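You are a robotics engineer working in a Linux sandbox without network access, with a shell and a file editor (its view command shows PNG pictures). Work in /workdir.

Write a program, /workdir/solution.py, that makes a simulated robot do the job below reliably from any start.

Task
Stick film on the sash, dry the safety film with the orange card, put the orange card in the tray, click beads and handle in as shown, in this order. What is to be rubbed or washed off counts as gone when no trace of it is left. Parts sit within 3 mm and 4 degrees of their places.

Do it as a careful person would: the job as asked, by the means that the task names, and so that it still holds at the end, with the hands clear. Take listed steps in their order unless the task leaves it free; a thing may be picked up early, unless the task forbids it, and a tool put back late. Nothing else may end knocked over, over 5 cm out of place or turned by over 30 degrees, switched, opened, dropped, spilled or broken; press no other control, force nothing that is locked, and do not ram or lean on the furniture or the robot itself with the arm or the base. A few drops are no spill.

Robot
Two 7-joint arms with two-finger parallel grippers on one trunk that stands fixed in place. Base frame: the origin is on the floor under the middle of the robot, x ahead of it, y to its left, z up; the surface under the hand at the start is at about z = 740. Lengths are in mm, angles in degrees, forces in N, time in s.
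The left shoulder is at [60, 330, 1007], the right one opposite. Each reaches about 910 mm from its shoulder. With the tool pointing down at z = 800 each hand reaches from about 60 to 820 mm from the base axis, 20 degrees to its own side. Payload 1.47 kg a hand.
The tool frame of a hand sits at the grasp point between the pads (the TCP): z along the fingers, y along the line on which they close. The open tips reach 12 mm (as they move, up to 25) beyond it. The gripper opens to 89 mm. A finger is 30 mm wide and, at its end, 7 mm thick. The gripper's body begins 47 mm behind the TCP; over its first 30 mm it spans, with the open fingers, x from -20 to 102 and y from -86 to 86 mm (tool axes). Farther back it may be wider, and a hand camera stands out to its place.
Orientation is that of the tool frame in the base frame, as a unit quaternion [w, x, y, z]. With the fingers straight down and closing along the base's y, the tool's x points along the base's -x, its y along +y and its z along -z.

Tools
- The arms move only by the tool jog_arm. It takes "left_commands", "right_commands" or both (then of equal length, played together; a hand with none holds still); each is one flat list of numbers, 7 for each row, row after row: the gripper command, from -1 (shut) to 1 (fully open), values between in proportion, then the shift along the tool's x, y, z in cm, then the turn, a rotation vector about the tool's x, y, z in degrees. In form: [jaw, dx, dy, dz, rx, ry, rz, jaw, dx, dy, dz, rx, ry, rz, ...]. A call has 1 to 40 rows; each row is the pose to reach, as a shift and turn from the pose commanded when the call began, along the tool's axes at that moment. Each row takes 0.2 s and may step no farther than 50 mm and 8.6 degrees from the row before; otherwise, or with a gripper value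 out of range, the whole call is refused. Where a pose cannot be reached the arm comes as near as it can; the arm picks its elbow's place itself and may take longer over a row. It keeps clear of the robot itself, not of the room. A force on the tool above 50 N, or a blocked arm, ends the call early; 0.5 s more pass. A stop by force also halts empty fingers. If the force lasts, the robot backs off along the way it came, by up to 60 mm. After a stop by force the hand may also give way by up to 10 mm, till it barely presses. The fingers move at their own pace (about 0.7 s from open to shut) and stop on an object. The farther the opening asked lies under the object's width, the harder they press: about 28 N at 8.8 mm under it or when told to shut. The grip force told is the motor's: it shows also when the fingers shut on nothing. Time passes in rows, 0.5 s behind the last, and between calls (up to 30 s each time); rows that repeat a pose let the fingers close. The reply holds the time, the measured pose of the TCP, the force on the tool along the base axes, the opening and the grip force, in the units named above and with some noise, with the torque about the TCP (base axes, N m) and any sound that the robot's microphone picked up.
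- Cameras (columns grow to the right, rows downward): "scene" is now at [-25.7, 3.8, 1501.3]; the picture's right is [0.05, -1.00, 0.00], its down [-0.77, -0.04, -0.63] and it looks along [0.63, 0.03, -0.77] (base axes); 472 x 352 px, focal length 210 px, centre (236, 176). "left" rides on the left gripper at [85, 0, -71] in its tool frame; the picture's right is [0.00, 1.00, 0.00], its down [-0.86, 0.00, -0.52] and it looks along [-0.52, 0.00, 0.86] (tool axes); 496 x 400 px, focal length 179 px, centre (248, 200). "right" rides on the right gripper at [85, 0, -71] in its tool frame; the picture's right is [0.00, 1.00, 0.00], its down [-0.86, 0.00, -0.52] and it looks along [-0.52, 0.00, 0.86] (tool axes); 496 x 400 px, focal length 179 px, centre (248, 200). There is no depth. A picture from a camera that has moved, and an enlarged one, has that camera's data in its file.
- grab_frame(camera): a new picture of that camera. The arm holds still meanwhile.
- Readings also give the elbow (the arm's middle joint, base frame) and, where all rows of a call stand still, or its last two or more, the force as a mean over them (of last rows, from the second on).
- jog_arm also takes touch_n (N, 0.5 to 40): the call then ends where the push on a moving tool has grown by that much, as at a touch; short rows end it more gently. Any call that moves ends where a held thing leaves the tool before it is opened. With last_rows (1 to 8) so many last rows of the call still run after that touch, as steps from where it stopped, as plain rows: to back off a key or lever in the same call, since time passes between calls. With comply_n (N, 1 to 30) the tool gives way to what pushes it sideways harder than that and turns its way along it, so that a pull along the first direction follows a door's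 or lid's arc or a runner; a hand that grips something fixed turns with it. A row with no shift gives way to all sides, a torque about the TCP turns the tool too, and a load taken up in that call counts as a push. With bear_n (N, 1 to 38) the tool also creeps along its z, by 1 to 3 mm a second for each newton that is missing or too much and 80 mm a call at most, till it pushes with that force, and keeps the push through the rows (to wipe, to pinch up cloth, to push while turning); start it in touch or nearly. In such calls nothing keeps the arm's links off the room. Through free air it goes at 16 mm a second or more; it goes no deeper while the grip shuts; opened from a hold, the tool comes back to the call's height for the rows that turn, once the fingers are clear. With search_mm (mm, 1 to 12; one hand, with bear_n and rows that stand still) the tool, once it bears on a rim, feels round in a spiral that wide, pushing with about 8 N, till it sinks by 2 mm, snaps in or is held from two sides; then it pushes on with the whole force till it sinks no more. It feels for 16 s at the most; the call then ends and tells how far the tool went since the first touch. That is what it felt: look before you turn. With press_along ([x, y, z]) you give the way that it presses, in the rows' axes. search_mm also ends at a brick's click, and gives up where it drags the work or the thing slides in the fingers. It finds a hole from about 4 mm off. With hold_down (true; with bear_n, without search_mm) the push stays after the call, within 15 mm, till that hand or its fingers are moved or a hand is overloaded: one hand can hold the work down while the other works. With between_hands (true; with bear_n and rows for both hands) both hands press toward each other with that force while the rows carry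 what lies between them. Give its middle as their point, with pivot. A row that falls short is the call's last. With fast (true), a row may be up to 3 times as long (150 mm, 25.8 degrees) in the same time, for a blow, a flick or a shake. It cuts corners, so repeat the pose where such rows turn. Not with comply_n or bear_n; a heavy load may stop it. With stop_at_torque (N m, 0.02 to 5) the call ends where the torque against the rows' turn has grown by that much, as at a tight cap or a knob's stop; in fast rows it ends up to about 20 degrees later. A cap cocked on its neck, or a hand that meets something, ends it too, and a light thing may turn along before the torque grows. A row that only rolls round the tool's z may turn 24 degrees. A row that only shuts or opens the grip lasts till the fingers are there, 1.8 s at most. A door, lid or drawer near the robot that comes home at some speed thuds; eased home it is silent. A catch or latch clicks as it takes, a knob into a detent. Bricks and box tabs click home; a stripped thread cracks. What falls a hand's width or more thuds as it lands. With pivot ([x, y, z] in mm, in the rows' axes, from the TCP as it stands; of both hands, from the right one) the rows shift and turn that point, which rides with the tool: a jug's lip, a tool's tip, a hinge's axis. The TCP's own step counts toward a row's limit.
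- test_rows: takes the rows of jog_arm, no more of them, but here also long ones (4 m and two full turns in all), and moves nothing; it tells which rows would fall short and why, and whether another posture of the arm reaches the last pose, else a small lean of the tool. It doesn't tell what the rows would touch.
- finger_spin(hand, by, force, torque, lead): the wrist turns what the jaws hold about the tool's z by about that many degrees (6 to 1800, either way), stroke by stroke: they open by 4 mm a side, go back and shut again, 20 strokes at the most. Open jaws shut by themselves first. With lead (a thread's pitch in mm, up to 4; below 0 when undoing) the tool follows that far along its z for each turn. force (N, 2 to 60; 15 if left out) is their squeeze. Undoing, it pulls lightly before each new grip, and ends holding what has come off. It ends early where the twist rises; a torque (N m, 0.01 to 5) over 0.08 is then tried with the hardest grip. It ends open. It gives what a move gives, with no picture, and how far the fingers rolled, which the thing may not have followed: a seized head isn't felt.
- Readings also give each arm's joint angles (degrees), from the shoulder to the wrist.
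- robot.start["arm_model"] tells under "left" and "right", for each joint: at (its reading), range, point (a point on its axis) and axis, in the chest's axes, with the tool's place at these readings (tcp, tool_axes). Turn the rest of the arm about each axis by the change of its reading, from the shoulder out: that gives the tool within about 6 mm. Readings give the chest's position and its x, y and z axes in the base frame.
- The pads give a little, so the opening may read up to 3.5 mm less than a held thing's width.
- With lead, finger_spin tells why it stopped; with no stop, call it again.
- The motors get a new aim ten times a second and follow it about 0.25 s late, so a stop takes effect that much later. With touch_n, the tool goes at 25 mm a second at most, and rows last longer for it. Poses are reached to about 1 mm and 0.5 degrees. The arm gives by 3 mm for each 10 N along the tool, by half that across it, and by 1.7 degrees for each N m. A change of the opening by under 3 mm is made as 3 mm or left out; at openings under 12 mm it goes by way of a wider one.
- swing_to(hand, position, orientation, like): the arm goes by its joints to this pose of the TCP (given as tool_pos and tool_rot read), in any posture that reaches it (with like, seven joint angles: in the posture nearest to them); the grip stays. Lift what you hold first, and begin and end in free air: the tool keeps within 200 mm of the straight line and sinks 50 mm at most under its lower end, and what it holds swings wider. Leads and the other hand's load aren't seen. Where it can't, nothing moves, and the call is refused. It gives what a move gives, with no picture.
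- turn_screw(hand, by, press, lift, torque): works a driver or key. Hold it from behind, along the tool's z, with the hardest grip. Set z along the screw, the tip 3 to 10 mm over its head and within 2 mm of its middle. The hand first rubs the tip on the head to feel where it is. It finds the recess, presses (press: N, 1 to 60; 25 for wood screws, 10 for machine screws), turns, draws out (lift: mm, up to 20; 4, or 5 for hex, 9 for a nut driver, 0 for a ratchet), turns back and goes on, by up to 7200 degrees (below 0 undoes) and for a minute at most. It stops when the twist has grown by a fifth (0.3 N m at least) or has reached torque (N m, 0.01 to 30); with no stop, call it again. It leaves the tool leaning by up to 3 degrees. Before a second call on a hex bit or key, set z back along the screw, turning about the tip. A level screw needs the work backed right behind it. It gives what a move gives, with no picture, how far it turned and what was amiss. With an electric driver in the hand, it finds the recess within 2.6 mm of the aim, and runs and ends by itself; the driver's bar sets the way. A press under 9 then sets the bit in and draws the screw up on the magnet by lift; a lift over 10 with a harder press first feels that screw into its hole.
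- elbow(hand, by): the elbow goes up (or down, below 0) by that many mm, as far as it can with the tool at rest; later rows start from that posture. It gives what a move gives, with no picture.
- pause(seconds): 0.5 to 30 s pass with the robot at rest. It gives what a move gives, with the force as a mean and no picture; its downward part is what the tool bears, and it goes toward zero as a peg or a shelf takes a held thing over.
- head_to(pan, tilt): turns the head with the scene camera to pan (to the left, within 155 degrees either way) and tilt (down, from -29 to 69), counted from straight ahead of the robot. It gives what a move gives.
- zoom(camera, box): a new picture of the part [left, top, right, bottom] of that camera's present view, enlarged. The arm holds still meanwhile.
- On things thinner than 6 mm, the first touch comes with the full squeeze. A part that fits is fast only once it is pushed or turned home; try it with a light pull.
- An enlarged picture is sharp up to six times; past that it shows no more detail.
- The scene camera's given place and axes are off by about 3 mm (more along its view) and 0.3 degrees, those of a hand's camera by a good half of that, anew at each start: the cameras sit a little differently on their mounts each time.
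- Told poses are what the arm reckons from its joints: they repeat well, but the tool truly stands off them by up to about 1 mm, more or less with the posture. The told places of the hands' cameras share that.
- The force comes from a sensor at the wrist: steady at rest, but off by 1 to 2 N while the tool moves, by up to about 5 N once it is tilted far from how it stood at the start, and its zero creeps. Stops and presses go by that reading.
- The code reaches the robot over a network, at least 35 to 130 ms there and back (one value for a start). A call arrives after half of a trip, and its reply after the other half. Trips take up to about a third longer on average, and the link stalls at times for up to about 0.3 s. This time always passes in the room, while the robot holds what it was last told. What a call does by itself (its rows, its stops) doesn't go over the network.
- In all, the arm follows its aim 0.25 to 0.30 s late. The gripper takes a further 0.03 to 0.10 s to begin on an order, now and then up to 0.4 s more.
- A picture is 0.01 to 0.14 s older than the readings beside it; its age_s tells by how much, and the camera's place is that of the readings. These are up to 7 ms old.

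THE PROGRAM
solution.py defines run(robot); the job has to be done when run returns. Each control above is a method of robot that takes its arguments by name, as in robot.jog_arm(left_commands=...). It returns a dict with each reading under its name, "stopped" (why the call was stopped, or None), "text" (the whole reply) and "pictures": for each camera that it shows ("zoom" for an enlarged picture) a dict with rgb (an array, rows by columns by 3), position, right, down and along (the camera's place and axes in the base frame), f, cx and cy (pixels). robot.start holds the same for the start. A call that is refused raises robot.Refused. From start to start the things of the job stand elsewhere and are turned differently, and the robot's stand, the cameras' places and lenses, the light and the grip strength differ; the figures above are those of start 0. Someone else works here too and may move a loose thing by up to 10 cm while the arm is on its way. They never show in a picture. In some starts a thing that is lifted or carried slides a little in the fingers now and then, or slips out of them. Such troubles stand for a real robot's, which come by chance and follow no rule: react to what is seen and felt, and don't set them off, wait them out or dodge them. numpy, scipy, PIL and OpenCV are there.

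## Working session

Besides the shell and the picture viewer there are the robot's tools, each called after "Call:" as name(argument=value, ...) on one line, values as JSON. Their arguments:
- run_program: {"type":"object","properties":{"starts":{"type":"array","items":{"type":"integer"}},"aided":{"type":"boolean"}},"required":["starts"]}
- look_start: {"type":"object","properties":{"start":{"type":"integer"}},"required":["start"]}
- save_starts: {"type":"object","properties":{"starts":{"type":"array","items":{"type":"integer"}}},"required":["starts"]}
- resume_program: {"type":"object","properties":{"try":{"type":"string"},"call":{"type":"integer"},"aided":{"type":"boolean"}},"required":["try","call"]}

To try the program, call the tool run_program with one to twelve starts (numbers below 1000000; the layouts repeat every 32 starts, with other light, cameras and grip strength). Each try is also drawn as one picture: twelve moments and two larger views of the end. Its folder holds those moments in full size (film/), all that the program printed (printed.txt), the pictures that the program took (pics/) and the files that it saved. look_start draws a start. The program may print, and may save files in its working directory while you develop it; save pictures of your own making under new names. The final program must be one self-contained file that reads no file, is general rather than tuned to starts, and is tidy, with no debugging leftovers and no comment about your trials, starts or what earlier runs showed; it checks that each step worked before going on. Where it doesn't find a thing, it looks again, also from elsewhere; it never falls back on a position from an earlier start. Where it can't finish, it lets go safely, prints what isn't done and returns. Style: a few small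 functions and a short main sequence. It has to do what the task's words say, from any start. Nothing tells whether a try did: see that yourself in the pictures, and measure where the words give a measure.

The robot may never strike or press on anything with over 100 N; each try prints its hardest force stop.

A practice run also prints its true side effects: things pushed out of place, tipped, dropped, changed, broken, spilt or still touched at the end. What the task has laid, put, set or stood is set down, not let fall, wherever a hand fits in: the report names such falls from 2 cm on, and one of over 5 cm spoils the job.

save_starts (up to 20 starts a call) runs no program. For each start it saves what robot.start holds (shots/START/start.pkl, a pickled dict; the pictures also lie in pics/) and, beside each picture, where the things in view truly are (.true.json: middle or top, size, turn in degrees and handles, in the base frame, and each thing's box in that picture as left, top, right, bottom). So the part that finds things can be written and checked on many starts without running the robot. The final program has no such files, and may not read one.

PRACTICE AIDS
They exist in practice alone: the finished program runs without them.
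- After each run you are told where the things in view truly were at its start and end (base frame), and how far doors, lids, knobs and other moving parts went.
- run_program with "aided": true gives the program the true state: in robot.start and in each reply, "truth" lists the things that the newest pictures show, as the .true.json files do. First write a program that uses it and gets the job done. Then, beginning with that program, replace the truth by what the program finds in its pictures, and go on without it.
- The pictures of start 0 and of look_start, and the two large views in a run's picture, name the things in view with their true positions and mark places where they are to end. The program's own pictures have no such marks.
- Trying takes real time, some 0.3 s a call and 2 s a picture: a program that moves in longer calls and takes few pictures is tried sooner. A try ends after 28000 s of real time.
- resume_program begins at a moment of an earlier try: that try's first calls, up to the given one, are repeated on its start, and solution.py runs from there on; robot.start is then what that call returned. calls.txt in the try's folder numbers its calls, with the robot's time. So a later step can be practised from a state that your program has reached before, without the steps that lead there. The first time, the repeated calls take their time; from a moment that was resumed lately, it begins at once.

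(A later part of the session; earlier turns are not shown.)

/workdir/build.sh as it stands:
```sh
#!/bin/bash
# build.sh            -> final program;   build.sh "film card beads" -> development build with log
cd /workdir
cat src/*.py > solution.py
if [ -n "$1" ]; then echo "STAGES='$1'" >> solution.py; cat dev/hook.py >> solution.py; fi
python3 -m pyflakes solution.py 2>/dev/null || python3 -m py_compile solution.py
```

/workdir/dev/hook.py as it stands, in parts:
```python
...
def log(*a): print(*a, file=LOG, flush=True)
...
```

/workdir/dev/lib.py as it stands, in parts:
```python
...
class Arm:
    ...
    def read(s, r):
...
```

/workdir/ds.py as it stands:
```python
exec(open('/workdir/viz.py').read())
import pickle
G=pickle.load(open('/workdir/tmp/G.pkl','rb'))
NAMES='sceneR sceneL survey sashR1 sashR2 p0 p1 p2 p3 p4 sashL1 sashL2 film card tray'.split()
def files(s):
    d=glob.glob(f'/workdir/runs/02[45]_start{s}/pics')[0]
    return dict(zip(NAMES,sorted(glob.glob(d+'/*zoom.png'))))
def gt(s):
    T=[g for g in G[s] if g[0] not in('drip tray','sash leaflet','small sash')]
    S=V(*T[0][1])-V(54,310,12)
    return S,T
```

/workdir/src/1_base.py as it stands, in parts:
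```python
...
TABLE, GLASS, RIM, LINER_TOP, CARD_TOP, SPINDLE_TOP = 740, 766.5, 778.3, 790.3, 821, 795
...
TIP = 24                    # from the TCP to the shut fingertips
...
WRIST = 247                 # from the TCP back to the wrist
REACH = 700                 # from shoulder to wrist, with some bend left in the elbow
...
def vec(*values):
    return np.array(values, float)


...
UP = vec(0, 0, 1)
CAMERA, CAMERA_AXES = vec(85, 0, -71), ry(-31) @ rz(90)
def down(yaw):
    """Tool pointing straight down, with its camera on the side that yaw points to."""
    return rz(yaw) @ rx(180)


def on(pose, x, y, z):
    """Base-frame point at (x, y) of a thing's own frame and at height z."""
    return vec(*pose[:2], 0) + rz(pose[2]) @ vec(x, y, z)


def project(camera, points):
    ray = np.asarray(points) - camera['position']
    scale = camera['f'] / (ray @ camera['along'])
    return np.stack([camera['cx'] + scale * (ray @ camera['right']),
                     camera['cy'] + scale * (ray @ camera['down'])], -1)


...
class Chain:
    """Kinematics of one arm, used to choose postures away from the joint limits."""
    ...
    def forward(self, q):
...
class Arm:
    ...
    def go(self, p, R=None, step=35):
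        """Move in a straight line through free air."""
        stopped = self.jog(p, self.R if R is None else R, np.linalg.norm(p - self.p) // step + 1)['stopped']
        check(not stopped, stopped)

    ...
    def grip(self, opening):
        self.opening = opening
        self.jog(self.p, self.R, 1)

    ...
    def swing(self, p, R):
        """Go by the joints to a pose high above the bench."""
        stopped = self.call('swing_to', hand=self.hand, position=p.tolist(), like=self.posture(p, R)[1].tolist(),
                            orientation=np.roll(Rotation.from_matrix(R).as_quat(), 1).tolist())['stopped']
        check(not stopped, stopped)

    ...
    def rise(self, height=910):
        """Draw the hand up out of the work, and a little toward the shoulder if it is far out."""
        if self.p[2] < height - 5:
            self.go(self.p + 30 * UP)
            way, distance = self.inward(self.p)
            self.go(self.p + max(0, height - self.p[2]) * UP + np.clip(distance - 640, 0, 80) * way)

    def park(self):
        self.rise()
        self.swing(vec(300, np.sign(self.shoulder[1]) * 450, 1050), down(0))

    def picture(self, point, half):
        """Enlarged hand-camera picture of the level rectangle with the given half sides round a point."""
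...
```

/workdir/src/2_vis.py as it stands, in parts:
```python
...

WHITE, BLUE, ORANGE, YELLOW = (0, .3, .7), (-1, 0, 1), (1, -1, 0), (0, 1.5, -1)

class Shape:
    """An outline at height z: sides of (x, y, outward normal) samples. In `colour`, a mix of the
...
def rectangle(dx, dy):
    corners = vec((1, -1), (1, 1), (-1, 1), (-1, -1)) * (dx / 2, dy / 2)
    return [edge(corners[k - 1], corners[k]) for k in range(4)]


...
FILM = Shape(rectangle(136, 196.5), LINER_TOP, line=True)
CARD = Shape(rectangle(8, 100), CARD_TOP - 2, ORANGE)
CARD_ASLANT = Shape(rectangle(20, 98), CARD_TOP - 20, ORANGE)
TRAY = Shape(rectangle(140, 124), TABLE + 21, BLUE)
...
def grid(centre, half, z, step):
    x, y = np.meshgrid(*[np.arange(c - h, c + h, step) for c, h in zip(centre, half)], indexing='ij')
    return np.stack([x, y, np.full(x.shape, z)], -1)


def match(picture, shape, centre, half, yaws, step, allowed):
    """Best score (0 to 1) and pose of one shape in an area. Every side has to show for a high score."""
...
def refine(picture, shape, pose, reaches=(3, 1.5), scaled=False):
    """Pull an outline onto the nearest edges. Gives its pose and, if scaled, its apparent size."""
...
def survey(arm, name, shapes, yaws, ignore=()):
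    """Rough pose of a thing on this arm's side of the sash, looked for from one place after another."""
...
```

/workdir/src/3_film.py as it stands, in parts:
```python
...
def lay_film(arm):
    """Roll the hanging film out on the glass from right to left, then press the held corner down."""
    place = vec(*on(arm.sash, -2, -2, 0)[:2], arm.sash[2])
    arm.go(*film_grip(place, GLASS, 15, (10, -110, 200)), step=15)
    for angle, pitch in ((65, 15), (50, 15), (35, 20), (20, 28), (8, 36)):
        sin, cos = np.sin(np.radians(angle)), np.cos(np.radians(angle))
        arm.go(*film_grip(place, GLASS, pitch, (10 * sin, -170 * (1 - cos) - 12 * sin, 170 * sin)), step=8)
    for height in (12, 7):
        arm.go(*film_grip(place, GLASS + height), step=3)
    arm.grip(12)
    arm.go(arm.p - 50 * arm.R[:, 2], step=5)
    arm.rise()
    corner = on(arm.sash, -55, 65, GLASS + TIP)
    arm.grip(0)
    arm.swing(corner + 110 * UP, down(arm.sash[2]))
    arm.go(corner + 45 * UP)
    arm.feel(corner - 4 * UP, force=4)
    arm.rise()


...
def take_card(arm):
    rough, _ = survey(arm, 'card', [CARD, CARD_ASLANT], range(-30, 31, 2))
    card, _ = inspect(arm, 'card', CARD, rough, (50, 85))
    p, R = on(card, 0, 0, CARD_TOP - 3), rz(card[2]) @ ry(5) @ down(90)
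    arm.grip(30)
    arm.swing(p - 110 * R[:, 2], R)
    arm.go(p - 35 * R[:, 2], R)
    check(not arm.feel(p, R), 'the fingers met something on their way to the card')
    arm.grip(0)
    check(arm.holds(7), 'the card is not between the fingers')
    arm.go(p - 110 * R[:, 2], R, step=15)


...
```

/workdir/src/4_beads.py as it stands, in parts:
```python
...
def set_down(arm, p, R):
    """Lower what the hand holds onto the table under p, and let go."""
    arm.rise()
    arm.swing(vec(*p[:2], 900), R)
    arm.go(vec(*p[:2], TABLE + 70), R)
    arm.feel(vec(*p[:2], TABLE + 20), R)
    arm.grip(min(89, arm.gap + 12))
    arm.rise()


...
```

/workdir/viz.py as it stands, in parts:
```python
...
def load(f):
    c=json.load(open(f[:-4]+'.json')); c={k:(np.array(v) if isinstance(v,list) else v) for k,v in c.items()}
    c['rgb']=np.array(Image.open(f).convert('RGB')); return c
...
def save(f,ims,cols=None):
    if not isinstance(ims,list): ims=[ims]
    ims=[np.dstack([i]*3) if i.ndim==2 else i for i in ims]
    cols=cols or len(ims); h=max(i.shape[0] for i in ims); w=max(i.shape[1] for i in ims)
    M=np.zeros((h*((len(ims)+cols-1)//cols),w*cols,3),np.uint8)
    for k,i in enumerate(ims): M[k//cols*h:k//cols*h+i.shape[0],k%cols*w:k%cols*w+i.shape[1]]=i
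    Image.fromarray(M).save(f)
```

View /workdir/tmp/m.png

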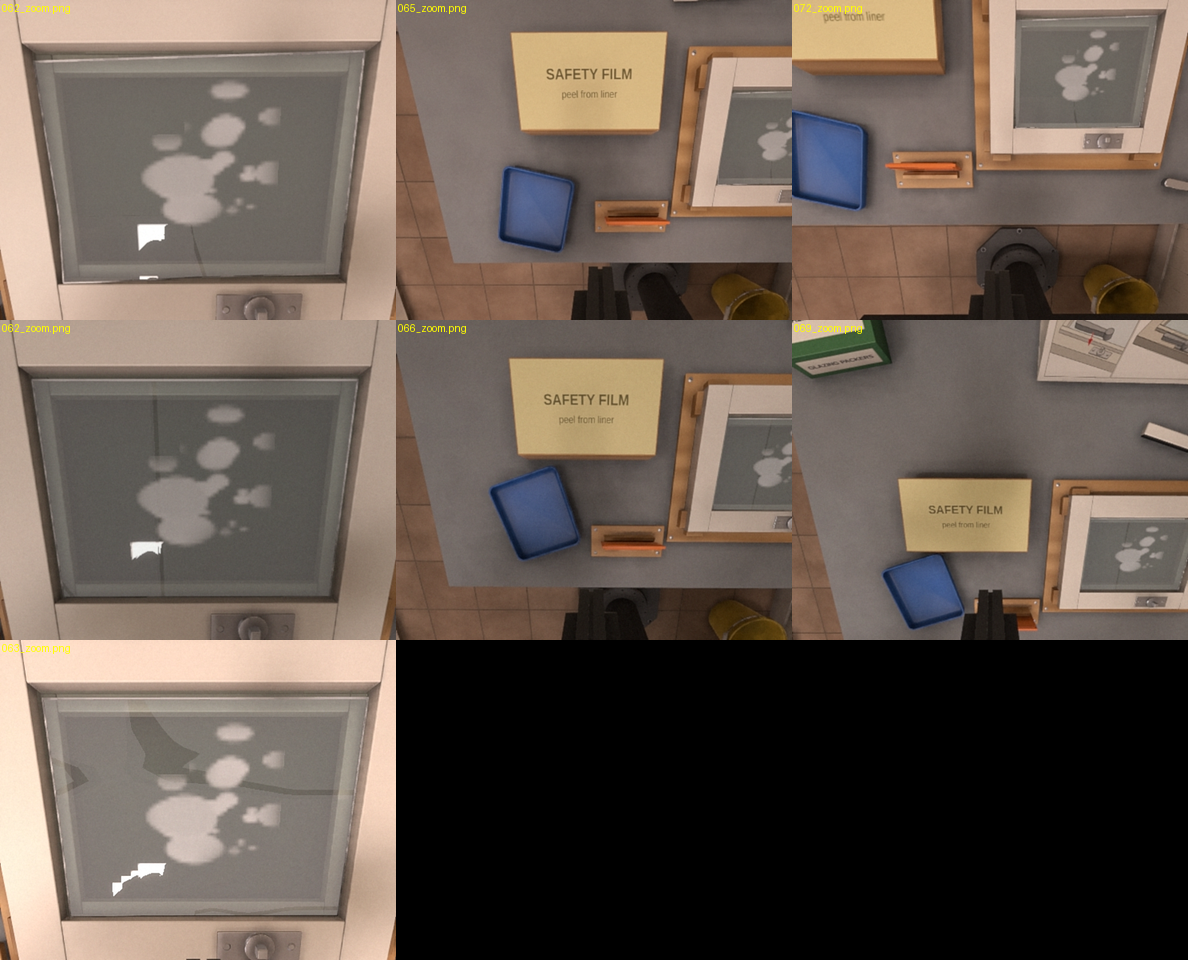

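```bash
cd /workdir; cat viz.py; cat > tmp/c.py <<'E'
exec(open('/workdir/ds.py').read())
exec(open('src/1_base.py').read()); exec(open('src/2_vis.py').read())
np.set_printoptions(suppress=True,linewidth=200,precision=2)
ims=[]
for s in (1,5,9,13):
    S,T=gt(s); P=load(files(s)['card'])
    g=grid(S[:2]+(-127,235),(60,90),748,.4); px=(project(P,g)-.5).astype(np.float32)
    ims.append(cv2.remap(P['rgb'],px[...,0],px[...,1],cv2.INTER_LINEAR))
from PIL import Image
Image.fromarray(np.vstack([np.hstack(ims[:2]),np.hstack(ims[2:])])).save('tmp/m.png')
for s in range(1,16):
    S,T=gt(s); P=load(files(s)['card']); c=S[:2]+(-127,235)
    out=[]
    for col in ((1,-1,0),(1,-1.5,.5),(1.5,-2,.5)):
        sc,po=match(P,Shape(rectangle(8,100),819,col),c,(30,30),range(-6,7),2,lambda p:1); out+=['%.2f'%sc,refine(P,Shape(rectangle(8,100),819,col),po)[0]-[*c,0]]
    print(s,*out)
E
python3 tmp/c.py
```

```text
import json,numpy as np,cv2,glob
from PIL import Image
exec(open('/workdir/dev/lib.py').read())
np.set_printoptions(precision=2,suppress=True,linewidth=160)
def load(f):
    c=json.load(open(f[:-4]+'.json')); c={k:(np.array(v) if isinstance(v,list) else v) for k,v in c.items()}
    c['rgb']=np.array(Image.open(f).convert('RGB')); return c
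def ortho(c,xr,yr,z,s=2.,grid=10):
    xs=np.arange(xr[1],xr[0],-1/s); ys=np.arange(yr[1],yr[0],-1/s)
    X,Y=np.meshgrid(xs,ys,indexing='ij')
    uv=(project(c,np.stack([X,Y,0*X+z],-1))-.5).astype(np.float32)
    im=cv2.remap(c['rgb'],uv[...,0],uv[...,1],cv2.INTER_CUBIC)
    if grid:
        for x in range(int(np.ceil(xr[0]/grid)*grid),int(xr[1]),grid):
            r=int(round((xr[1]-x)*s)); im[min(r,im.shape[0]-1),::4]=(0,255,255); cv2.putText(im,str(x),(0,r-1),0,.35,(255,255,0))
        for y in range(int(np.ceil(yr[0]/grid)*grid),int(yr[1]),grid):
            r=int(round((yr[1]-y)*s)); im[::4,min(r,im.shape[1]-1)]=(0,255,255)
            if y%(2*grid)==0: cv2.putText(im,str(y),(r,10),0,.35,(255,255,0))
    return im
def save(f,ims,cols=None):
    if not isinstance(ims,list): ims=[ims]
    ims=[np.dstack([i]*3) if i.ndim==2 else i for i in ims]
    cols=cols or len(ims); h=max(i.shape[0] for i in ims); w=max(i.shape[1] for i in ims)
    M=np.zeros((h*((len(ims)+cols-1)//cols),w*cols,3),np.uint8)
    for k,i in enumerate(ims): M[k//cols*h:k//cols*h+i.shape[0],k%cols*w:k%cols*w+i.shape[1]]=i
    Image.fromarray(M).save(f)
1 0.52 [ 3.21 -0.07  0.35] 0.41 [ 1.04 -0.03 -4.06] 0.50 [ 3.3  -0.03  0.46]
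2 0.66 [ 2.1  -0.97  0.16] 0.49 [ 2.47 -0.92  0.3 ] 0.65 [ 2.15 -0.8   0.2 ]
3 0.57 [ 0.5  -2.52  0.19] 0.44 [-2.33 11.1  -5.38] 0.57 [ 0.67 -2.44  0.2 ]
4 0.49 [-5.88  0.55  0.07] 0.43 [-5.   -0.26 -0.36] 0.55 [-5.54  0.52  0.66]
5 0.67 [ 0.86 -0.32  0.06] 0.46 [ 1.78 -0.36  0.26] 0.62 [ 1.24 -0.29  0.51]
6 0.63 [2.73 0.26 0.25] 0.44 [-0.81  1.21 -4.95] 0.60 [ 2.82 -0.26  0.18]
7 0.69 [3.41 0.95 0.23] 0.51 [3.81 0.81 0.19] 0.67 [3.59 0.77 0.23]
8 0.65 [5.11 0.7  0.09] 0.43 [5.55 0.66 0.16] 0.62 [5.11 0.99 0.12]
9 0.62 [ 1.43 -2.14  0.23] 0.38 [-3.26 -1.59 -5.96] 0.52 [ 1.84 -1.92  0.35]
10 0.59 [ 0.6   1.12 -0.11] 0.43 [-6.43  1.98 -0.01] 0.53 [-5.54  1.42 -0.38]
11 0.57 [2.12 0.92 0.05] 0.43 [ 2.69 -1.98  0.11] 0.57 [ 2.19 -1.71  0.12]
12 0.60 [ 5.42 -1.7   0.12] 0.38 [ 6.04 -0.16  0.34] 0.56 [ 5.59 -1.78  0.38]
13 0.68 [ 1.89  0.76 -0.03] 0.45 [2.41 0.94 0.29] 0.61 [1.87 0.71 0.18]
14 0.46 [-0.2   0.07  5.92] 0.41 [-3.3  -0.36  0.06] 0.50 [-1.37  1.41 -5.63]
15 0.62 [ 4.29 -0.86  0.24] 0.46 [ 4.83 -0.64  0.48] 0.61 [ 4.51 -1.01  0.48]
```

View /workdir/tmp/m.png

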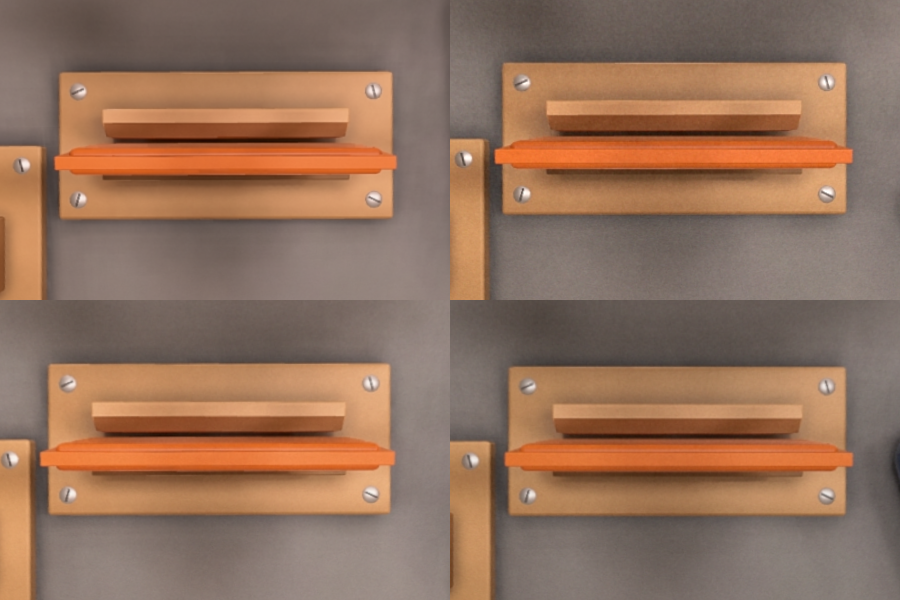

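```bash
cd /workdir; cat > tmp/c.py <<'E'
exec(open('/workdir/ds.py').read())
exec(open('src/1_base.py').read()); exec(open('src/2_vis.py').read())
np.set_printoptions(suppress=True,linewidth=200,precision=1)
H=Shape(rectangle(59,135),748,(1,0,-1))
for s in range(1,16):
    S,T=gt(s); P=load(files(s)['card']); c=S[:2]+(-127,235)
    out=[]
    for sh in (Shape(rectangle(8,100),819,(1.6,-1,0)),Shape(rectangle(9,100),819,(2.5,-2,0)),Shape(rectangle(9,100),819,(3,-2,0)),H):
        sc,po=match(P,sh,c,(30,30),range(-6,7),2,lambda p:1); r=refine(P,sh,po,scaled=sh is H); out+=['%.2f'%sc,r[0]-[*c,0]]
    print(s,*out,round(r[1],3))
for f in ('028_start9/pics/065','028_start9/pics/072','028_start9/pics/076','028_start13/pics/066','028_start13/pics/069'):
    P=load('runs/'+f+'_zoom.png'); print(f,match(P,H,(600,300),(230,280),range(-30,31,2),2,lambda p:1), match(P,Shape(rectangle(9,100),819,(2.5,-2,0)),(600,300),(230,280),range(-30,31,2),2,lambda p:1))
E
python3 tmp/c.py
```

```text
1 0.73 [ 2.9 -0.1  0.1] 0.79 [ 2.9 -0.3  0.1] 0.82 [ 2.8 -0.2  0.2] 0.85 [-2.1  0.1  0.1] 0.997
2 0.81 [ 1.5 -1.  -0.1] 0.85 [ 1.5 -1.3  0.1] 0.87 [ 1.4 -1.2  0.1] 0.83 [-3.3 -0.9  0.1] 1.011
3 0.80 [ 0.2 -2.8  0. ] 0.80 [ 0.3 -2.5  0.1] 0.84 [ 0.2 -2.5  0. ] 0.79 [-5.1 -3.1  0. ] 1.021
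4 0.77 [ 0.4  0.6 -0. ] 0.77 [0.5 0.6 0. ] 0.84 [0.4 0.6 0. ] 0.83 [-5.   0.5 -0. ] 1.008
5 0.80 [ 0.6 -0.1 -0.2] 0.81 [0.6 0.1 0.1] 0.84 [0.5 0.1 0.1] 0.81 [-4.8 -0.5  0.1] 1.026
6 0.78 [2.2 1.2 0. ] 0.81 [2.4 1.2 0.2] 0.84 [2.2 1.2 0.2] 0.78 [-3.3  1.8  0.2] 1.031
7 0.83 [ 3.   1.1 -0.4] 0.84 [2.9 1.3 0. ] 0.87 [2.8 1.4 0.1] 0.80 [-2.3  1.9  0.2] 1.026
8 0.81 [ 4.8  0.8 -0.3] 0.84 [4.6 0.6 0.1] 0.86 [4.5 0.7 0. ] 0.84 [-0.6  0.8  0.1] 1.012
9 0.80 [ 0.8 -2.3  0. ] 0.81 [ 0.9 -2.1  0.2] 0.85 [ 0.8 -2.2  0.2] 0.81 [-4.6 -2.5  0.1] 1.022
10 0.82 [ 0.4  1.7 -0.1] 0.83 [0.4 1.7 0. ] 0.86 [0.3 1.7 0.1] 0.83 [-4.9  1.9  0. ] 1.016
11 0.81 [ 1.7  0.6 -0.2] 0.82 [ 1.9  0.5 -0.1] 0.86 [ 1.7  0.2 -0.1] 0.80 [-3.6  0.1  0. ] 1.028
12 0.80 [ 4.8 -1.7 -0.1] 0.81 [ 5.  -1.8  0.2] 0.85 [ 4.8 -1.8  0.1] 0.81 [-0.  -2.1  0.1] 1.025
13 0.83 [ 1.7  0.8 -0.1] 0.85 [1.5 0.7 0.1] 0.88 [1.4 0.7 0. ] 0.85 [-3.8  0.6 -0. ] 1.008
14 0.81 [2.  0.9 0.1] 0.83 [2.  0.9 0.1] 0.86 [2.  0.9 0.1] 0.83 [-3.1  1.   0.1] 1.007
15 0.83 [ 3.6 -0.7 -1. ] 0.85 [ 3.8 -0.7 -0.3] 0.88 [ 3.5 -0.8  0. ] 0.82 [-1.5 -0.8  0.2] 1.014
028_start9/pics/065 (np.float32(0.73792994), array([506., 232.,   0.])) (np.float32(0.7113737), array([516., 236.,   4.]))
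028_start9/pics/072 (np.float32(0.6844133), array([508., 232.,   0.])) (np.float32(0.6246842), array([514., 232.,   2.]))
028_start9/pics/076 (np.float32(0.5583637), array([508., 232.,   0.])) (np.float32(0.52568156), array([514., 230.,   4.]))
028_start13/pics/066 (np.float32(0.7548189), array([510.,  86.,   0.])) (np.float32(0.7421801), array([518.,  86.,  -4.]))
028_start13/pics/069 (np.float32(0.37764388), array([494.,  86.,  -4.])) (np.float32(0.4851002), array([572.,  54.,   2.]))
```

```bash
cd /workdir; python3 - <<'E'
import re
def sub(f,a,b):
    s=open(f).read(); assert a in s,(f,a); open(f,'w').write(s.replace(a,b))
sub('src/2_vis.py',"WHITE, BLUE, ORANGE, YELLOW = (0, .3, .7), (-1, 0, 1), (1, -1, 0), (0, 1.5, -1)","WHITE, BLUE, ORANGE, YELLOW, WOOD = (0, .3, .7), (-1, 0, 1), (3, -2, 0), (0, 1.5, -1), (1, 0, -1)")
sub('src/2_vis.py',"""CARD = Shape(rectangle(8, 100), CARD_TOP - 2, ORANGE)
CARD_ASLANT = Shape(rectangle(20, 98), CARD_TOP - 20, ORANGE)""","""HOLDER = Shape(rectangle(59, 135), TABLE + 9, WOOD)
CARD = Shape(rectangle(9, 100), CARD_TOP - 2, ORANGE)""")
sub('src/3_film.py',"survey(arm, 'card', [CARD, CARD_ASLANT], range(-30, 31, 2))","survey(arm, 'card holder', [HOLDER], range(-30, 31, 2))")
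sub('src/3_film.py',"corner = on(arm.sash, -55, 65, GLASS + TIP)","corner = on(arm.sash, -50, 72, GLASS + TIP)")
sub('src/3_film.py',"arm.swing(corner + 110 * UP, down(arm.sash[2]))","arm.swing(corner + 110 * UP, down(arm.sash[2] + 90))")
sub('src/3_film.py',"on(arm.sash, -2, -2, 0)","on(arm.sash, -.5, -1.5, 0)")
sub('src/1_base.py',"        self.opening = opening\n","        self.opening = min(opening, 89)\n")
sub('src/4_beads.py',"arm.grip(min(89, arm.gap + 12))","arm.grip(arm.gap + 12)")
sub('src/1_base.py','''        self.rise()
        self.swing(point + height * UP - R @ CAMERA, R)
        self.go(point + height * UP - R @ CAMERA, R)
''','''        p = point + height * UP - R @ CAMERA
        stretch = p - WRIST * R[:, 2] - self.shoulder
        p = p - stretch * max(0, 1 - REACH / np.linalg.norm(stretch))
        self.rise()
        self.swing(p, R)
        self.go(p, R)
''')
E
./build.sh "film card beads"
```

```text
(no output)
```

Call:
run_program(starts=[0,9,13], aided=true)

```text
start 0: the program ran to its end; ended at 85 s after 67 calls; force stops 0; side effects: sash film on the floor; picture: runs/029_start0/film.png
truly, at the start (base frame, mm): safety film middle [644.0, 210.0, 790.0], turned -90.0 degrees; orange card middle [463.0, 135.0, 785.0], turned -90.0 degrees; tray top [512.0, 312.0, 744.0], turned -102.0 degrees; long bead middle [778.0, -457.0, 745.0], turned -91.0 degrees; short bead middle [423.0, -88.0, 745.0], turned -173.0 degrees; long bead middle [735.0, -358.0, 745.0], turned -88.0 degrees; short bead middle [438.0, -338.0, 745.0], turned 168.0 degrees; sash handle middle [617.0, -383.0, 749.0], turned 42.0 degrees; small sash middle [590.0, -100.0, 773.0], turned -90.0 degrees
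truly, at the end (base frame, mm): safety film middle [-781.0, 181.0, 0.0], turned -154.0 degrees; orange card middle [455.0, 134.0, 784.0], turned -90.0 degrees; tray top [512.0, 312.0, 744.0], turned -102.0 degrees; long bead middle [778.0, -457.0, 745.0], turned -91.0 degrees; short bead middle [423.0, -88.0, 745.0], turned -173.0 degrees; long bead middle [735.0, -358.0, 745.0], turned -88.0 degrees; short bead middle [438.0, -338.0, 745.0], turned 168.0 degrees; sash handle middle [617.0, -383.0, 749.0], turned 42.0 degrees; drip tray middle [512.0, 312.0, 751.0], turned -102.0 degrees
FAILED 32.4 the film is not between the fingers
FAILED 54.8 the film is not between the fingers
FAILED 77.5 the film is not between the fingers
GAVE UP gave up

start 9: the program ran to its end; ended at 121 s after 83 calls; force stops 1, the hardest at 50 N; side effects: none; picture: runs/029_start9/film.png
truly, at the start (base frame, mm): safety film middle [694.0, 310.0, 790.0], turned -90.0 degrees; orange card middle [513.0, 235.0, 785.0], turned -90.0 degrees; tray top [521.0, 414.0, 744.0], turned -102.0 degrees; long bead middle [560.0, -447.0, 745.0], turned -78.0 degrees; short bead middle [799.0, -334.0, 745.0], turned -170.0 degrees; long bead middle [674.0, -205.0, 745.0], turned -175.0 degrees; short bead middle [705.0, -311.0, 745.0], turned -143.0 degrees; sash handle middle [479.0, -224.0, 749.0], turned -102.0 degrees; drip tray middle [521.0, 414.0, 751.0], turned -102.0 degrees; small sash middle [640.0, 0.0, 773.0], turned -90.0 degrees
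truly, at the end (base frame, mm): safety film middle [642.0, 0.0, 779.0], turned -87.0 degrees; orange card middle [513.0, 235.0, 785.0], turned -90.0 degrees; tray top [521.0, 414.0, 744.0], turned -102.0 degrees; long bead middle [560.0, -447.0, 745.0], turned -78.0 degrees; short bead middle [799.0, -334.0, 745.0], turned -170.0 degrees; long bead middle [674.0, -205.0, 745.0], turned -175.0 degrees; short bead middle [705.0, -311.0, 745.0], turned -143.0 degrees; sash handle middle [479.0, -224.0, 749.0], turned -102.0 degrees; drip tray middle [521.0, 414.0, 751.0], turned -102.0 degrees
FAILED 64.1 stopped in row 7 (left hand): the force on the tool passed its limit at 50 N (the readings are from after the stop); the commanded pose is now the measured one
FAILED 88.0 the film is not between the fingers
FAILED 113.2 the film is not between the fingers
GAVE UP gave up

start 13: the program ran to its end; ended at 168 s after 105 calls; force stops 0; side effects: none; picture: runs/029_start13/film.png
truly, at the start (base frame, mm): safety film middle [694.0, 160.0, 790.0], turned -90.0 degrees; orange card middle [513.0, 85.0, 785.0], turned -90.0 degrees; tray top [557.0, 251.0, 744.0], turned -72.0 degrees; long bead middle [723.0, -474.0, 750.0], turned -93.0 degrees; short bead middle [579.0, -467.0, 745.0], turned 177.0 degrees; long bead middle [821.0, -228.0, 745.0], turned 75.0 degrees; short bead middle [491.0, -496.0, 745.0], turned 106.0 degrees; sash handle middle [647.0, -413.0, 749.0], turned -119.0 degrees; drip tray middle [557.0, 251.0, 751.0], turned -72.0 degrees
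truly, at the end (base frame, mm): safety film middle [641.0, -150.0, 767.0], turned -90.0 degrees; orange card middle [563.0, 229.0, 747.0], turned -162.0 degrees; tray top [557.0, 251.0, 744.0], turned -72.0 degrees; long bead middle [723.0, -474.0, 750.0], turned -93.0 degrees; short bead middle [579.0, -467.0, 745.0], turned 177.0 degrees; long bead middle [821.0, -228.0, 745.0], turned 75.0 degrees; short bead middle [491.0, -496.0, 745.0], turned 106.0 degrees; sash handle middle [647.0, -413.0, 749.0], turned -119.0 degrees; small sash middle [640.0, -150.0, 773.0], turned -90.0 degrees; sash leaflet middle [1006.0, -162.0, 873.0], turned -91.0 degrees; drip tray middle [557.0, 251.0, 751.0], turned -72.0 degrees
GAVE UP the sash is not where the head camera saw it
```

```bash
cd /workdir; cat > lg.sh <<'E'
#!/bin/bash
# lg.sh run first last : log of calls first..last, short
awk -v a=$2 -v b=$3 '/^[0-9]/{n=$1} n>=a&&n<=b' runs/$1/log.txt | sed -E 's/ +/ /g; s/\[ /[/g; s/ \]/]/g; s/(^[0-9]+ t[0-9]+ .) ([a-z_]+\/)*([a-z_]+\/[a-z_]+ )/\1 \3/; s/\.0([,) ])/\1/g' | if [ -z "$4" ]; then sed -E 's/ q \[[^]]*\]//'; else cat; fi | cut -c1-200
E
chmod +x lg.sh; ./lg.sh 029_start0 16 28 q; echo; ./lg.sh 029_start9 16 42 q; echo; ./lg.sh 029_start13 99 110 q
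```

```text
16 t23 l look_down/picture [591.2 210.9 934.3] F [0 0 0] gap 88.8 q [13 8 0 116 -4 44 16] 
 match 0.79 [661.1 210.9 0.] 790.3
 refine [660.2 210.78 0.14] 1.0
 refine [643.82 210.83 0.06] 1.0
17 t24 l peel_film/grip [591. 210.9 934.2] F [0 0 0] gap 36 q [13 8 0 117 -4 43 16] 
18 t26 l peel_film/swing [545.6 283. 912.9] F [0 0 2] gap 36 q [14 0 0 157 22 -28 79] 
19 t27 l peel_film/go [557. 282.2 821.9] F [0 -1 2] gap 36 q [13 23 -2 153 12 -46 90] 
20 t29 l peel_film/go [583.7 283.3 799.3] F [0 0 2] gap 36 q [11 30 -2 147 10 -46 90] 
21 t30 l peel_film/go [585.8 283.1 820.4] F [0 0 2] gap 36 q [11 25 -2 148 10 -42 90] 
 T safety film (644, 210, 797) -90 0 rel [-73. 20. 60.]
22 t31 l peel_film/go [585.8 283.7 819.1] F [0 1 2] gap 36 q [12 25 -2 148 10 -43 90] 
 T safety film (644, 210, 796) -90 0 rel [-74. 19. 59.]
23 t32 l peel_film/grip [585.7 282.5 819.1] F [0 0 2] gap 0 q [12 25 -2 148 11 -43 90] thud 
 T safety film (-789, 119, 95) 174 107 rel [-155. -1438. -590.]
 T orange card (455, 134, 784) -90 11 rel [-148. -111. -78.]
24 t33 r free_hands/grip [300.2 -449.9 1049.8] F [0 0 0] gap 88.8 q [-2 -44 -17 138 -12 85 -13] 
 T safety film (-781, 181, 0) -154 180 rel [-1078. -631. 1053.]
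25 t34 r park/swing [300.2 -449.9 1049.8] F [0 0 0] gap 88.8 q [-2 -44 -17 138 -12 85 -13] 
26 t35 l free_hands/grip [585.7 282.6 819.2] F [0 0 2] gap 7.9 q [12 25 -2 148 11 -43 90] 
27 t36 l rise/go [585.5 282.6 848.9] F [0 0 2] gap 7.9 q [13 19 -2 149 12 -38 88] 
28 t37 l rise/go [585.1 281.9 910.2] F [0 0 2] gap 7.9 q [16 6 -4 150 21 -27 80] 

16 t23 l look_down/picture [639.9 310.2 934.1] F [0 0 0] gap 88.8 q [9 14 -7 108 2 46 1] 
 match 0.80 [708.6 310.1 0.] 790.3
 refine [709.51 310.4 0.14] 1.0
 refine [693.03 310.45 0.14] 1.0
17 t24 l peel_film/grip [640.7 310.2 934.] F [0 0 0] gap 35.6 q [9 15 -7 108 2 46 1] 
18 t27 l peel_film/swing [594.2 381.3 912.6] F [0 -1 0] gap 35.6 q [-20 7 8 148 -20 -26 99] 
19 t28 l peel_film/go [606.4 383.6 822.2] F [0 0 0] gap 35.6 q [-15 26 5 144 -10 -40 89] 
20 t30 l peel_film/go [633.2 381.2 799.3] F [0 0 0] gap 35.6 q [-14 33 6 137 -8 -40 88] 
21 t32 l peel_film/go [634.3 383. 819.3] F [0 0 0] gap 35.6 q [-14 29 6 138 -8 -37 89] 
 T safety film (694, 310, 796) -90 0 rel [-73. 21. 60.]
22 t32 l peel_film/go [634.5 381.9 820.6] F [0 0 0] gap 35.6 q [-14 29 6 138 -8 -37 89] 
23 t34 l peel_film/grip [635.3 382.1 820.7] F [2 0 0] gap 0.4 q [-14 29 6 138 -8 -37 89] 
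 T safety film (694, 310, 805) -90 0 rel [-72. 25. 55.]
24 t35 l peel_film/go [635.6 381.7 821.4] F [6 0 -5] gap 0.4 q [-14 29 6 138 -7 -36 88] 
25 t36 l peel_film/go [635. 378.6 832.9] F [3 -3 0] gap 0.8 q [-16 27 7 138 -10 -36 90] 
 T safety film (695, 310, 811) -89 7 rel [-68. 21. 61.]
26 t37 l peel_film/go [634.8 378.6 834.8] F [2 -6 0] gap 0.8 q [-15 26 7 139 -9 -35 89] 
 T safety film (695, 310, 810) -89 5 rel [-68. 20. 62.]
27 t39 l peel_film/go [633.7 383.2 845.] F [0 0 0] gap 0.8 q [-14 24 6 139 -7 -33 89] 
 T safety film (698, 317, 815) -83 25 rel [-67. 18. 68.]
28 t42 l peel_film/go [635.4 332.3 930.] F [0 0 0] gap 0.8 q [-4 9 5 141 5 -20 86] 
 T safety film (712, 288, 859) -66 58 rel [-45. -5. 104.]
29 t44 l peel_film/go [635.1 300. 996.6] F [0 0 0] gap 0.8 q [0 14 7 145 8 -54 85] 
 T safety film (730, 268, 950) -44 65 rel [-32. -21. 104.]
30 t49 l lay_film/go [585.8 -38.8 986.5] F [0 0 0] gap 0.4 q [42 39 18 102 68 -66 46] 
 T safety film (661, -64, 921) -75 61 rel [-26. -44. 90.]
31 t51 l lay_film/go [585.2 -38.9 940.8] F [0 0 0] gap 0.4 q [43 45 17 102 64 -68 52] 
 T safety film (661, -62, 875) -74 62 rel [-23. -44. 90.]
32 t53 l lay_film/go [583. 0.8 916.9] F [0 0 0] gap 0.4 q [39 43 16 112 58 -70 62] 
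 T safety film (660, -23, 851) -73 62 rel [-24. -44. 91.]
33 t55 l lay_film/go [582.8 33. 886.7] F [0 0 0] gap 0.4 q [36 41 17 119 56 -66 65] 
 T safety film (658, -7, 827) -80 43 rel [-40. -30. 91.]
34 t56 l lay_film/go [581.1 55.8 850.3] F [0 0 0] gap 0.4 q [32 40 18 122 56 -59 65] 
 T safety film (650, -3, 808) -87 38 rel [-59. -5. 81.]
35 t58 l lay_film/go [581. 67.6 817.9] F [1 0 0] gap 0.4 q [30 40 18 122 59 -51 62] 
 T safety film (648, 2, 792) -86 19 rel [-66. 18. 70.]
36 t60 l lay_film/go [580.1 69.2 808.6] F [1 -2 0] gap 0.4 q [30 39 18 121 63 -46 58] 
 T safety film (644, 2, 788) -86 10 rel [-67. 25. 62.]
37 t61 l lay_film/go [579.6 69.4 807.8] F [-4 -2 9] gap 0.4 q [30 40 18 121 62 -47 59] 
 T safety film (644, 2, 787) -86 8 rel [-68. 25. 63.]
38 t62 l lay_film/grip [579.8 69.5 807.4] F [0 0 0] gap 12 q [30 40 18 121 62 -47 59] 
 T safety film (644, 2, 785) -86 6 rel [-68. 24. 64.]
39 t64 l lay_film/go [560.9 71.1 818.1] F [0 0 0] gap 12 q [30 36 19 125 65 -47 59] stopped in row 7 (left hand): the force on the tool passed its limit at 50 N (the readings are from after the stop);
 T safety film (642, 0, 779) -87 0 rel [-71. 23. 87.]
40 t65 r free_hands/grip [300.1 -449.9 1049.6] F [0 0 0] gap 88.8 q [0 -45 -18 138 -12 85 -12] 
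41 t66 r park/swing [300.1 -449.9 1049.6] F [0 0 0] gap 88.8 q [0 -45 -18 138 -12 85 -12] 
42 t67 l free_hands/grip [560.9 71.3 817.8] F [0 0 0] gap 20 q [30 36 19 125 65 -47 59] 

99 t161 l park/swing [300.1 450.5 1050.] F [0 0 0] gap 25.5 q [0 -45 -18 138 -12 85 -12] 
100 t163 r look_down/swing [571.6 -151.4 931.1] F [0 0 0] gap 88.8 q [20 8 0 116 -6 45 25] 
101 t164 r look_down/go [571.5 -152.6 931.3] F [0 0 0] gap 88.8 q [20 8 0 117 -5 44 24] 
102 t164 r look_down/picture [571.5 -152.6 931.3] F [0 0 0] gap 88.8 q [20 8 0 117 -5 44 24] 
 match 0.83 [640. -149. 0.] 778.3
 refine [640.66 -149.48 -0.06] 0.9908
103 t167 r look_down/swing [639.8 -219.8 951.1] F [0 0 0] gap 88.8 q [-2 23 10 91 9 65 -86] 
104 t168 r look_down/go [639.8 -220.8 951.2] F [0 0 0] gap 88.8 q [-2 23 10 91 8 65 -86] 
105 t168 r look_down/picture [639.8 -220.8 951.2] F [0 0 0] gap 88.8 q [-2 23 10 91 8 65 -86] 
 match 0.40 [637. -152. -2.] 778.3
```

View /workdir/runs/029_start9/film.png

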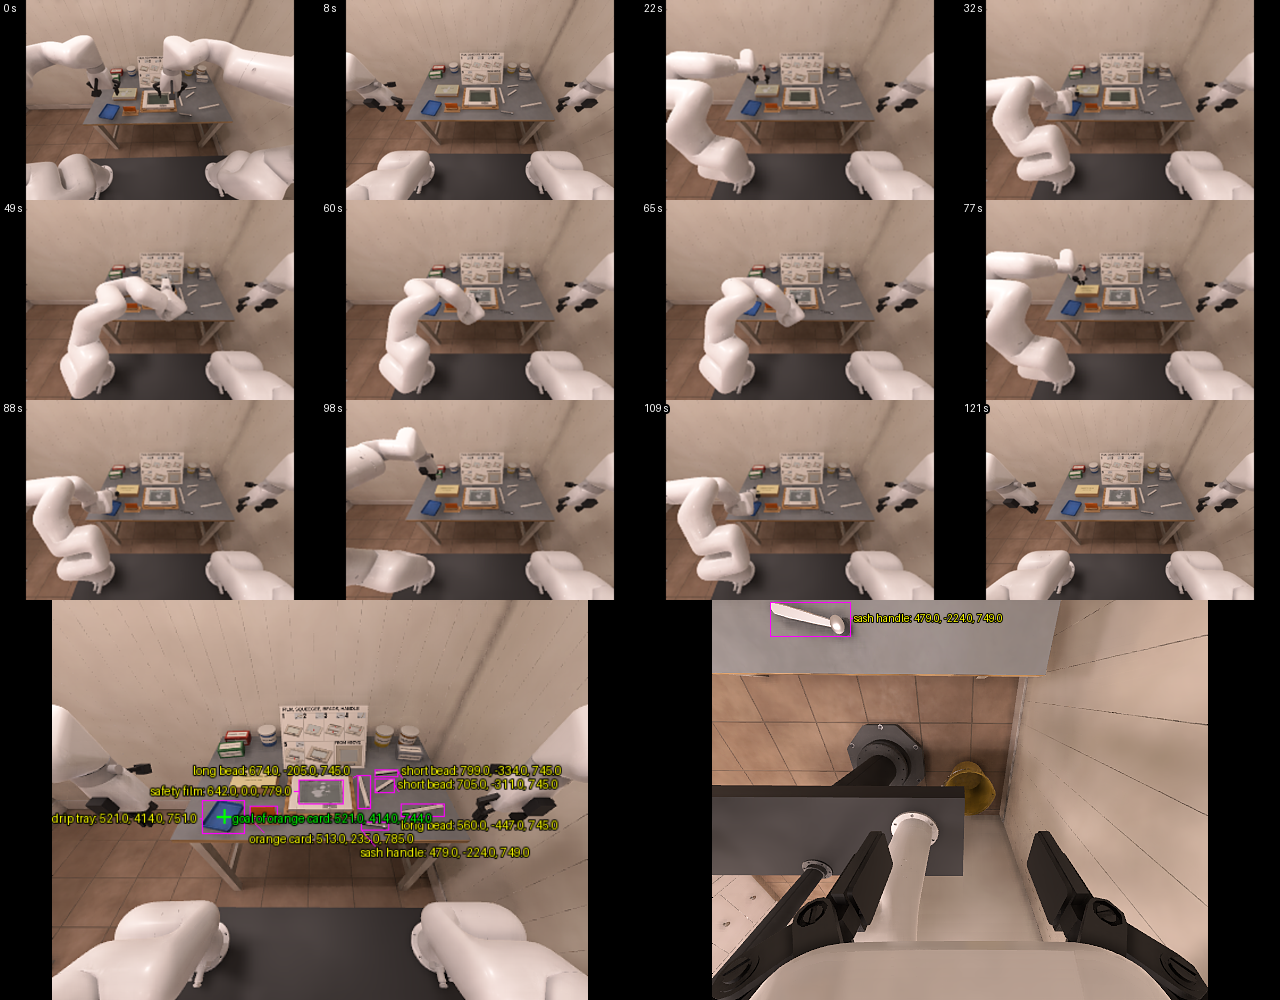

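```bash
cd /workdir; ls runs/029_start9/film dev; sed -n 36,48p runs/029_start9/calls.txt | cut -c1-300; python3 - <<'E'
from PIL import Image
import glob
fs=sorted(glob.glob('/workdir/runs/029_start9/film/*'))
print(fs, Image.open(fs[0]).size)
E
```

```text
dev:
G.py
ch.py
hook.py
kin.py
lib.py
vis.py

runs/029_start9/film:
00_0s.png
01_8s.png
02_22s.png
03_32s.png
04_49s.png
05_60s.png
06_65s.png
07_77s.png
08_88s.png
09_98s.png
10_109s.png
11_121s.png
36 59.7 s jog_arm
37 60.8 s jog_arm
38 62.2 s jog_arm
39 64.1 s jog_arm
40 65.0 s jog_arm
41 65.9 s swing_to
42 67.0 s jog_arm
43 67.8 s jog_arm
44 68.8 s jog_arm
45 72.2 s swing_to
46 74.0 s swing_to
47 74.8 s jog_arm
48 74.9 s zoom
['/workdir/runs/029_start9/film/00_0s.png', '/workdir/runs/029_start9/film/01_8s.png', '/workdir/runs/029_start9/film/02_22s.png', '/workdir/runs/029_start9/film/03_32s.png', '/workdir/runs/029_start9/film/04_49s.png', '/workdir/runs/029_start9/film/05_60s.png', '/workdir/runs/029_start9/film/06_65s.png', '/workdir/runs/029_start9/film/07_77s.png', '/workdir/runs/029_start9/film/08_88s.png', '/workdir/runs/029_start9/film/09_98s.png', '/workdir/runs/029_start9/film/10_109s.png', '/workdir/runs/029_start9/film/11_121s.png'] (640, 400)
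```

```bash
cd /workdir; python3 - <<'E'
from PIL import Image
ims=[Image.open('runs/029_start9/film/'+f).crop((200,130,440,300)).resize((600,425),Image.LANCZOS) for f in ('05_60s.png','06_65s.png')]
M=Image.new('RGB',(1200,425)); [M.paste(i,(600*k,0)) for k,i in enumerate(ims)]; M.save('tmp/m.png')
E
cat > tmp/k.py <<'E'
import pickle
exec(open('src/1_base.py').read())
np.set_printoptions(suppress=True,linewidth=200,precision=0)
st=pickle.load(open('shots/9/start.pkl','rb'))
L=Chain(st,'left')
for q in ([30,40,18,121,62,-47,59],[30,36,19,125,65,-47,59],[24,42,24,121,62,-50,56],[24,34,28,128,67,-51,56],[12,25,-2,148,10,-43,90]):
    p,R,pts,ax=L.forward(vec(*q)); print(p,pts[3:].ravel(), ax[5]*10)
E
python3 tmp/k.py; cat t2.py | head -60
```

```text
[578.  64. 804.] [ 248.  202. 1199.  346.   27.  911.  346.   27.  911.  463.   65.  900.] [-3.  9. -4.]
[560.  73. 816.] [ 235.  209. 1215.  330.   32.  927.  330.   32.  927.  446.   72.  913.] [-3.  9. -4.]
[576.  74. 795.] [ 263.  216. 1193.  347.   30.  907.  347.   30.  907.  462.   73.  892.] [-4.  8. -4.]
[539.  71. 831.] [ 235.  225. 1224.  310.   28.  943.  310.   28.  943.  425.   71.  928.] [-4.  8. -4.]
[584. 278. 820.] [ 228.  296. 1250.  346.  280.  920.  346.  280.  920.  469.  279.  916.] [ 0. 10. -0.]
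exec(open('dev/lib.py').read()); exec(open('dev/kin.py').read()); exec(open('dev/ch.py').read())
np.set_printoptions(precision=0,suppress=True,linewidth=160)
ch=Chain(CH,'left'); cr=Chain(CH,'right')
for X,Z,yaw in ((450,950,0),(480,930,0),(480,930,30),(520,930,30)):
  Y=rz(yaw)
  c=V(X,-60,Z)
  print(posture(cr,c,Y@rz(90)@DOWN))
  for x in ((1,0,0),(0,0,1),(-1,0,0),(0,0,-1)):
        R=Y@frame(x,(0,-1,0)); p=c+Y@V(0,80,0)
        q,e=posture(ch,p,R); P=ch.fk(np.radians(q))[2]
        print(X,Z,yaw,x,q,round(e,1),'elbow',P[3],'wrist',P[4],P[6])
```

View /workdir/tmp/m.png

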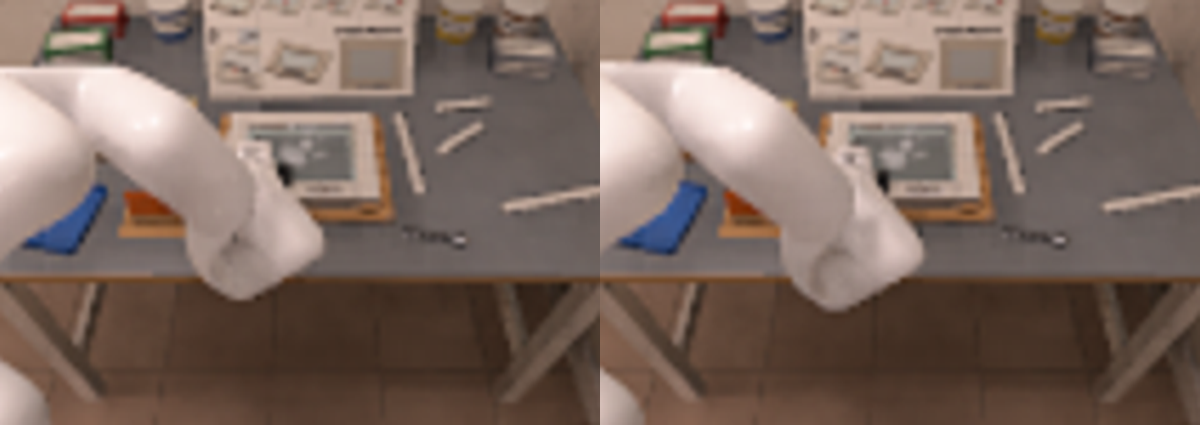

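```bash
cd /workdir; ls -la runs/00[1-9]* runs/01[0-3]* -d; for d in runs/00[3-9]* runs/01[0-4]*; do echo "== $d $(wc -l < $d/calls.txt) $(ls $d | tr '\n' ' ')"; grep -i -m3 "film" $d/printed.txt | cut -c1-160; done; ls tmp | head -80 | tr '\n' ' '
```

```text
drwxr-xr-x 4 agent agent 4096 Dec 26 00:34 runs/002_start0
drwxr-xr-x 4 agent agent 4096 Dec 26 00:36 runs/003_start0
drwxr-xr-x 4 agent agent 4096 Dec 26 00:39 runs/004_start0
drwxr-xr-x 4 agent agent 4096 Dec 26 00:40 runs/005_start0
drwxr-xr-x 4 agent agent 4096 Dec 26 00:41 runs/006_start0
drwxr-xr-x 4 agent agent 4096 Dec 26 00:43 runs/007_start0
drwxr-xr-x 4 agent agent 4096 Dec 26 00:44 runs/008_start0
drwxr-xr-x 4 agent agent 4096 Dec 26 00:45 runs/009_start0
drwxr-xr-x 4 agent agent 4096 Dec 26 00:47 runs/010_start0
drwxr-xr-x 4 agent agent 4096 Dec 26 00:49 runs/011_start0
drwxr-xr-x 4 agent agent 4096 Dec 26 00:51 runs/012_start0
drwxr-xr-x 4 agent agent 4096 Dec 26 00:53 runs/013_start0
== runs/003_start0 20 calls.txt film film.png pics printed.txt solution.py 
== runs/004_start0 23 calls.txt film film.png pics printed.txt solution.py 
== runs/005_start0 14 calls.txt film film.png pics printed.txt solution.py 
== runs/006_start0 30 calls.txt film film.png pics printed.txt solution.py 
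== runs/007_start0 37 calls.txt film film.png pics printed.txt solution.py 
== runs/008_start0 35 calls.txt film film.png pics printed.txt solution.py 
== runs/009_start0 33 calls.txt film film.png pics printed.txt solution.py 
== runs/010_start0 21 calls.txt film film.png pics printed.txt solution.py 
== runs/011_start0 41 calls.txt film film.png pics printed.txt solution.py 
[{'name': 'safety film', 'centre': [595.0, -92.0, 846.0], 'size': [196.0, 136.0, 0.0], 'yaw': -118.0, 'tilt': 59, 'foot_top_z': [766.0, 926.0]}]
[{'name': 'safety film', 'centre': [603.0, -85.0, 826.0], 'size': [196.0, 136.0, 0.0], 'yaw': 179.0, 'tilt': 90, 'foot_top_z': [766.0, 886.0]}]
[{'name': 'safety film', 'centre': [602.0, -94.0, 811.0], 'size': [196.0, 136.0, 0.0], 'yaw': -118.0, 'tilt': 55, 'foot_top_z': [766.0, 855.0]}]
== runs/012_start0 33 calls.txt film film.png pics printed.txt solution.py 
[{'name': 'safety film', 'centre': [617.0, -165.0, 918.0], 'size': [196.0, 136.0, 0.0], 'yaw': -68.0, 'tilt': 65, 'foot_top_z': [849.0, 988.0]}]
[{'name': 'safety film', 'centre': [617.0, -165.0, 872.0], 'size': [196.0, 136.0, 0.0], 'yaw': -67.0, 'tilt': 64, 'foot_top_z': [803.0, 941.0]}]
[{'name': 'safety film', 'centre': [617.0, -126.0, 848.0], 'size': [196.0, 136.0, 0.0], 'yaw': -65.0, 'tilt': 64, 'foot_top_z': [779.0, 918.0]}]
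== runs/013_start0 50 calls.txt film film.png pics printed.txt solution.py 
[{'name': 'safety film', 'centre': [592.0, -98.0, 787.0], 'size': [196.0, 136.0, 0.0], 'yaw': -90.0, 'tilt': 8, 'foot_top_z': [766.0, 808.0]}]
[{'name': 'safety film', 'centre': [592.0, -98.0, 785.0], 'size': [196.0, 136.0, 0.0], 'yaw': -90.0, 'tilt': 0, 'foot_top_z': [766.0, 803.0]}]
[{'name': 'safety film', 'centre': [592.0, -98.0, 785.0], 'size': [196.0, 136.0, 0.0], 'yaw': -90.0, 'tilt': 0, 'foot_top_z': [766.0, 803.0]}]
== runs/014_start0 70 calls.txt film film.png pics printed.txt solution.py 
[{'name': 'safety film', 'centre': [592.0, -98.0, 767.0], 'size': [196.0, 136.0, 0.0], 'yaw': -90.0, 'tilt': 0, 'foot_top_z': [766.0, 767.0]}, {'name': 'orange 
[{'name': 'safety film', 'centre': [592.0, -98.0, 767.0], 'size': [196.0, 136.0, 0.0], 'yaw': -90.0, 'tilt': 0, 'foot_top_z': [766.0, 767.0]}, {'name': 'orange 
[{'name': 'safety film', 'centre': [592.0, -98.0, 767.0], 'size': [196.0, 136.0, 0.0], 'yaw': -90.0, 'tilt': 0, 'foot_top_z': [766.0, 767.0]}, {'name': 'orange 
G.pkl a.png a.py b.png c.py gt.py k.py lay.py m.png t_cal.py t_hov.py t_vis.py 
```

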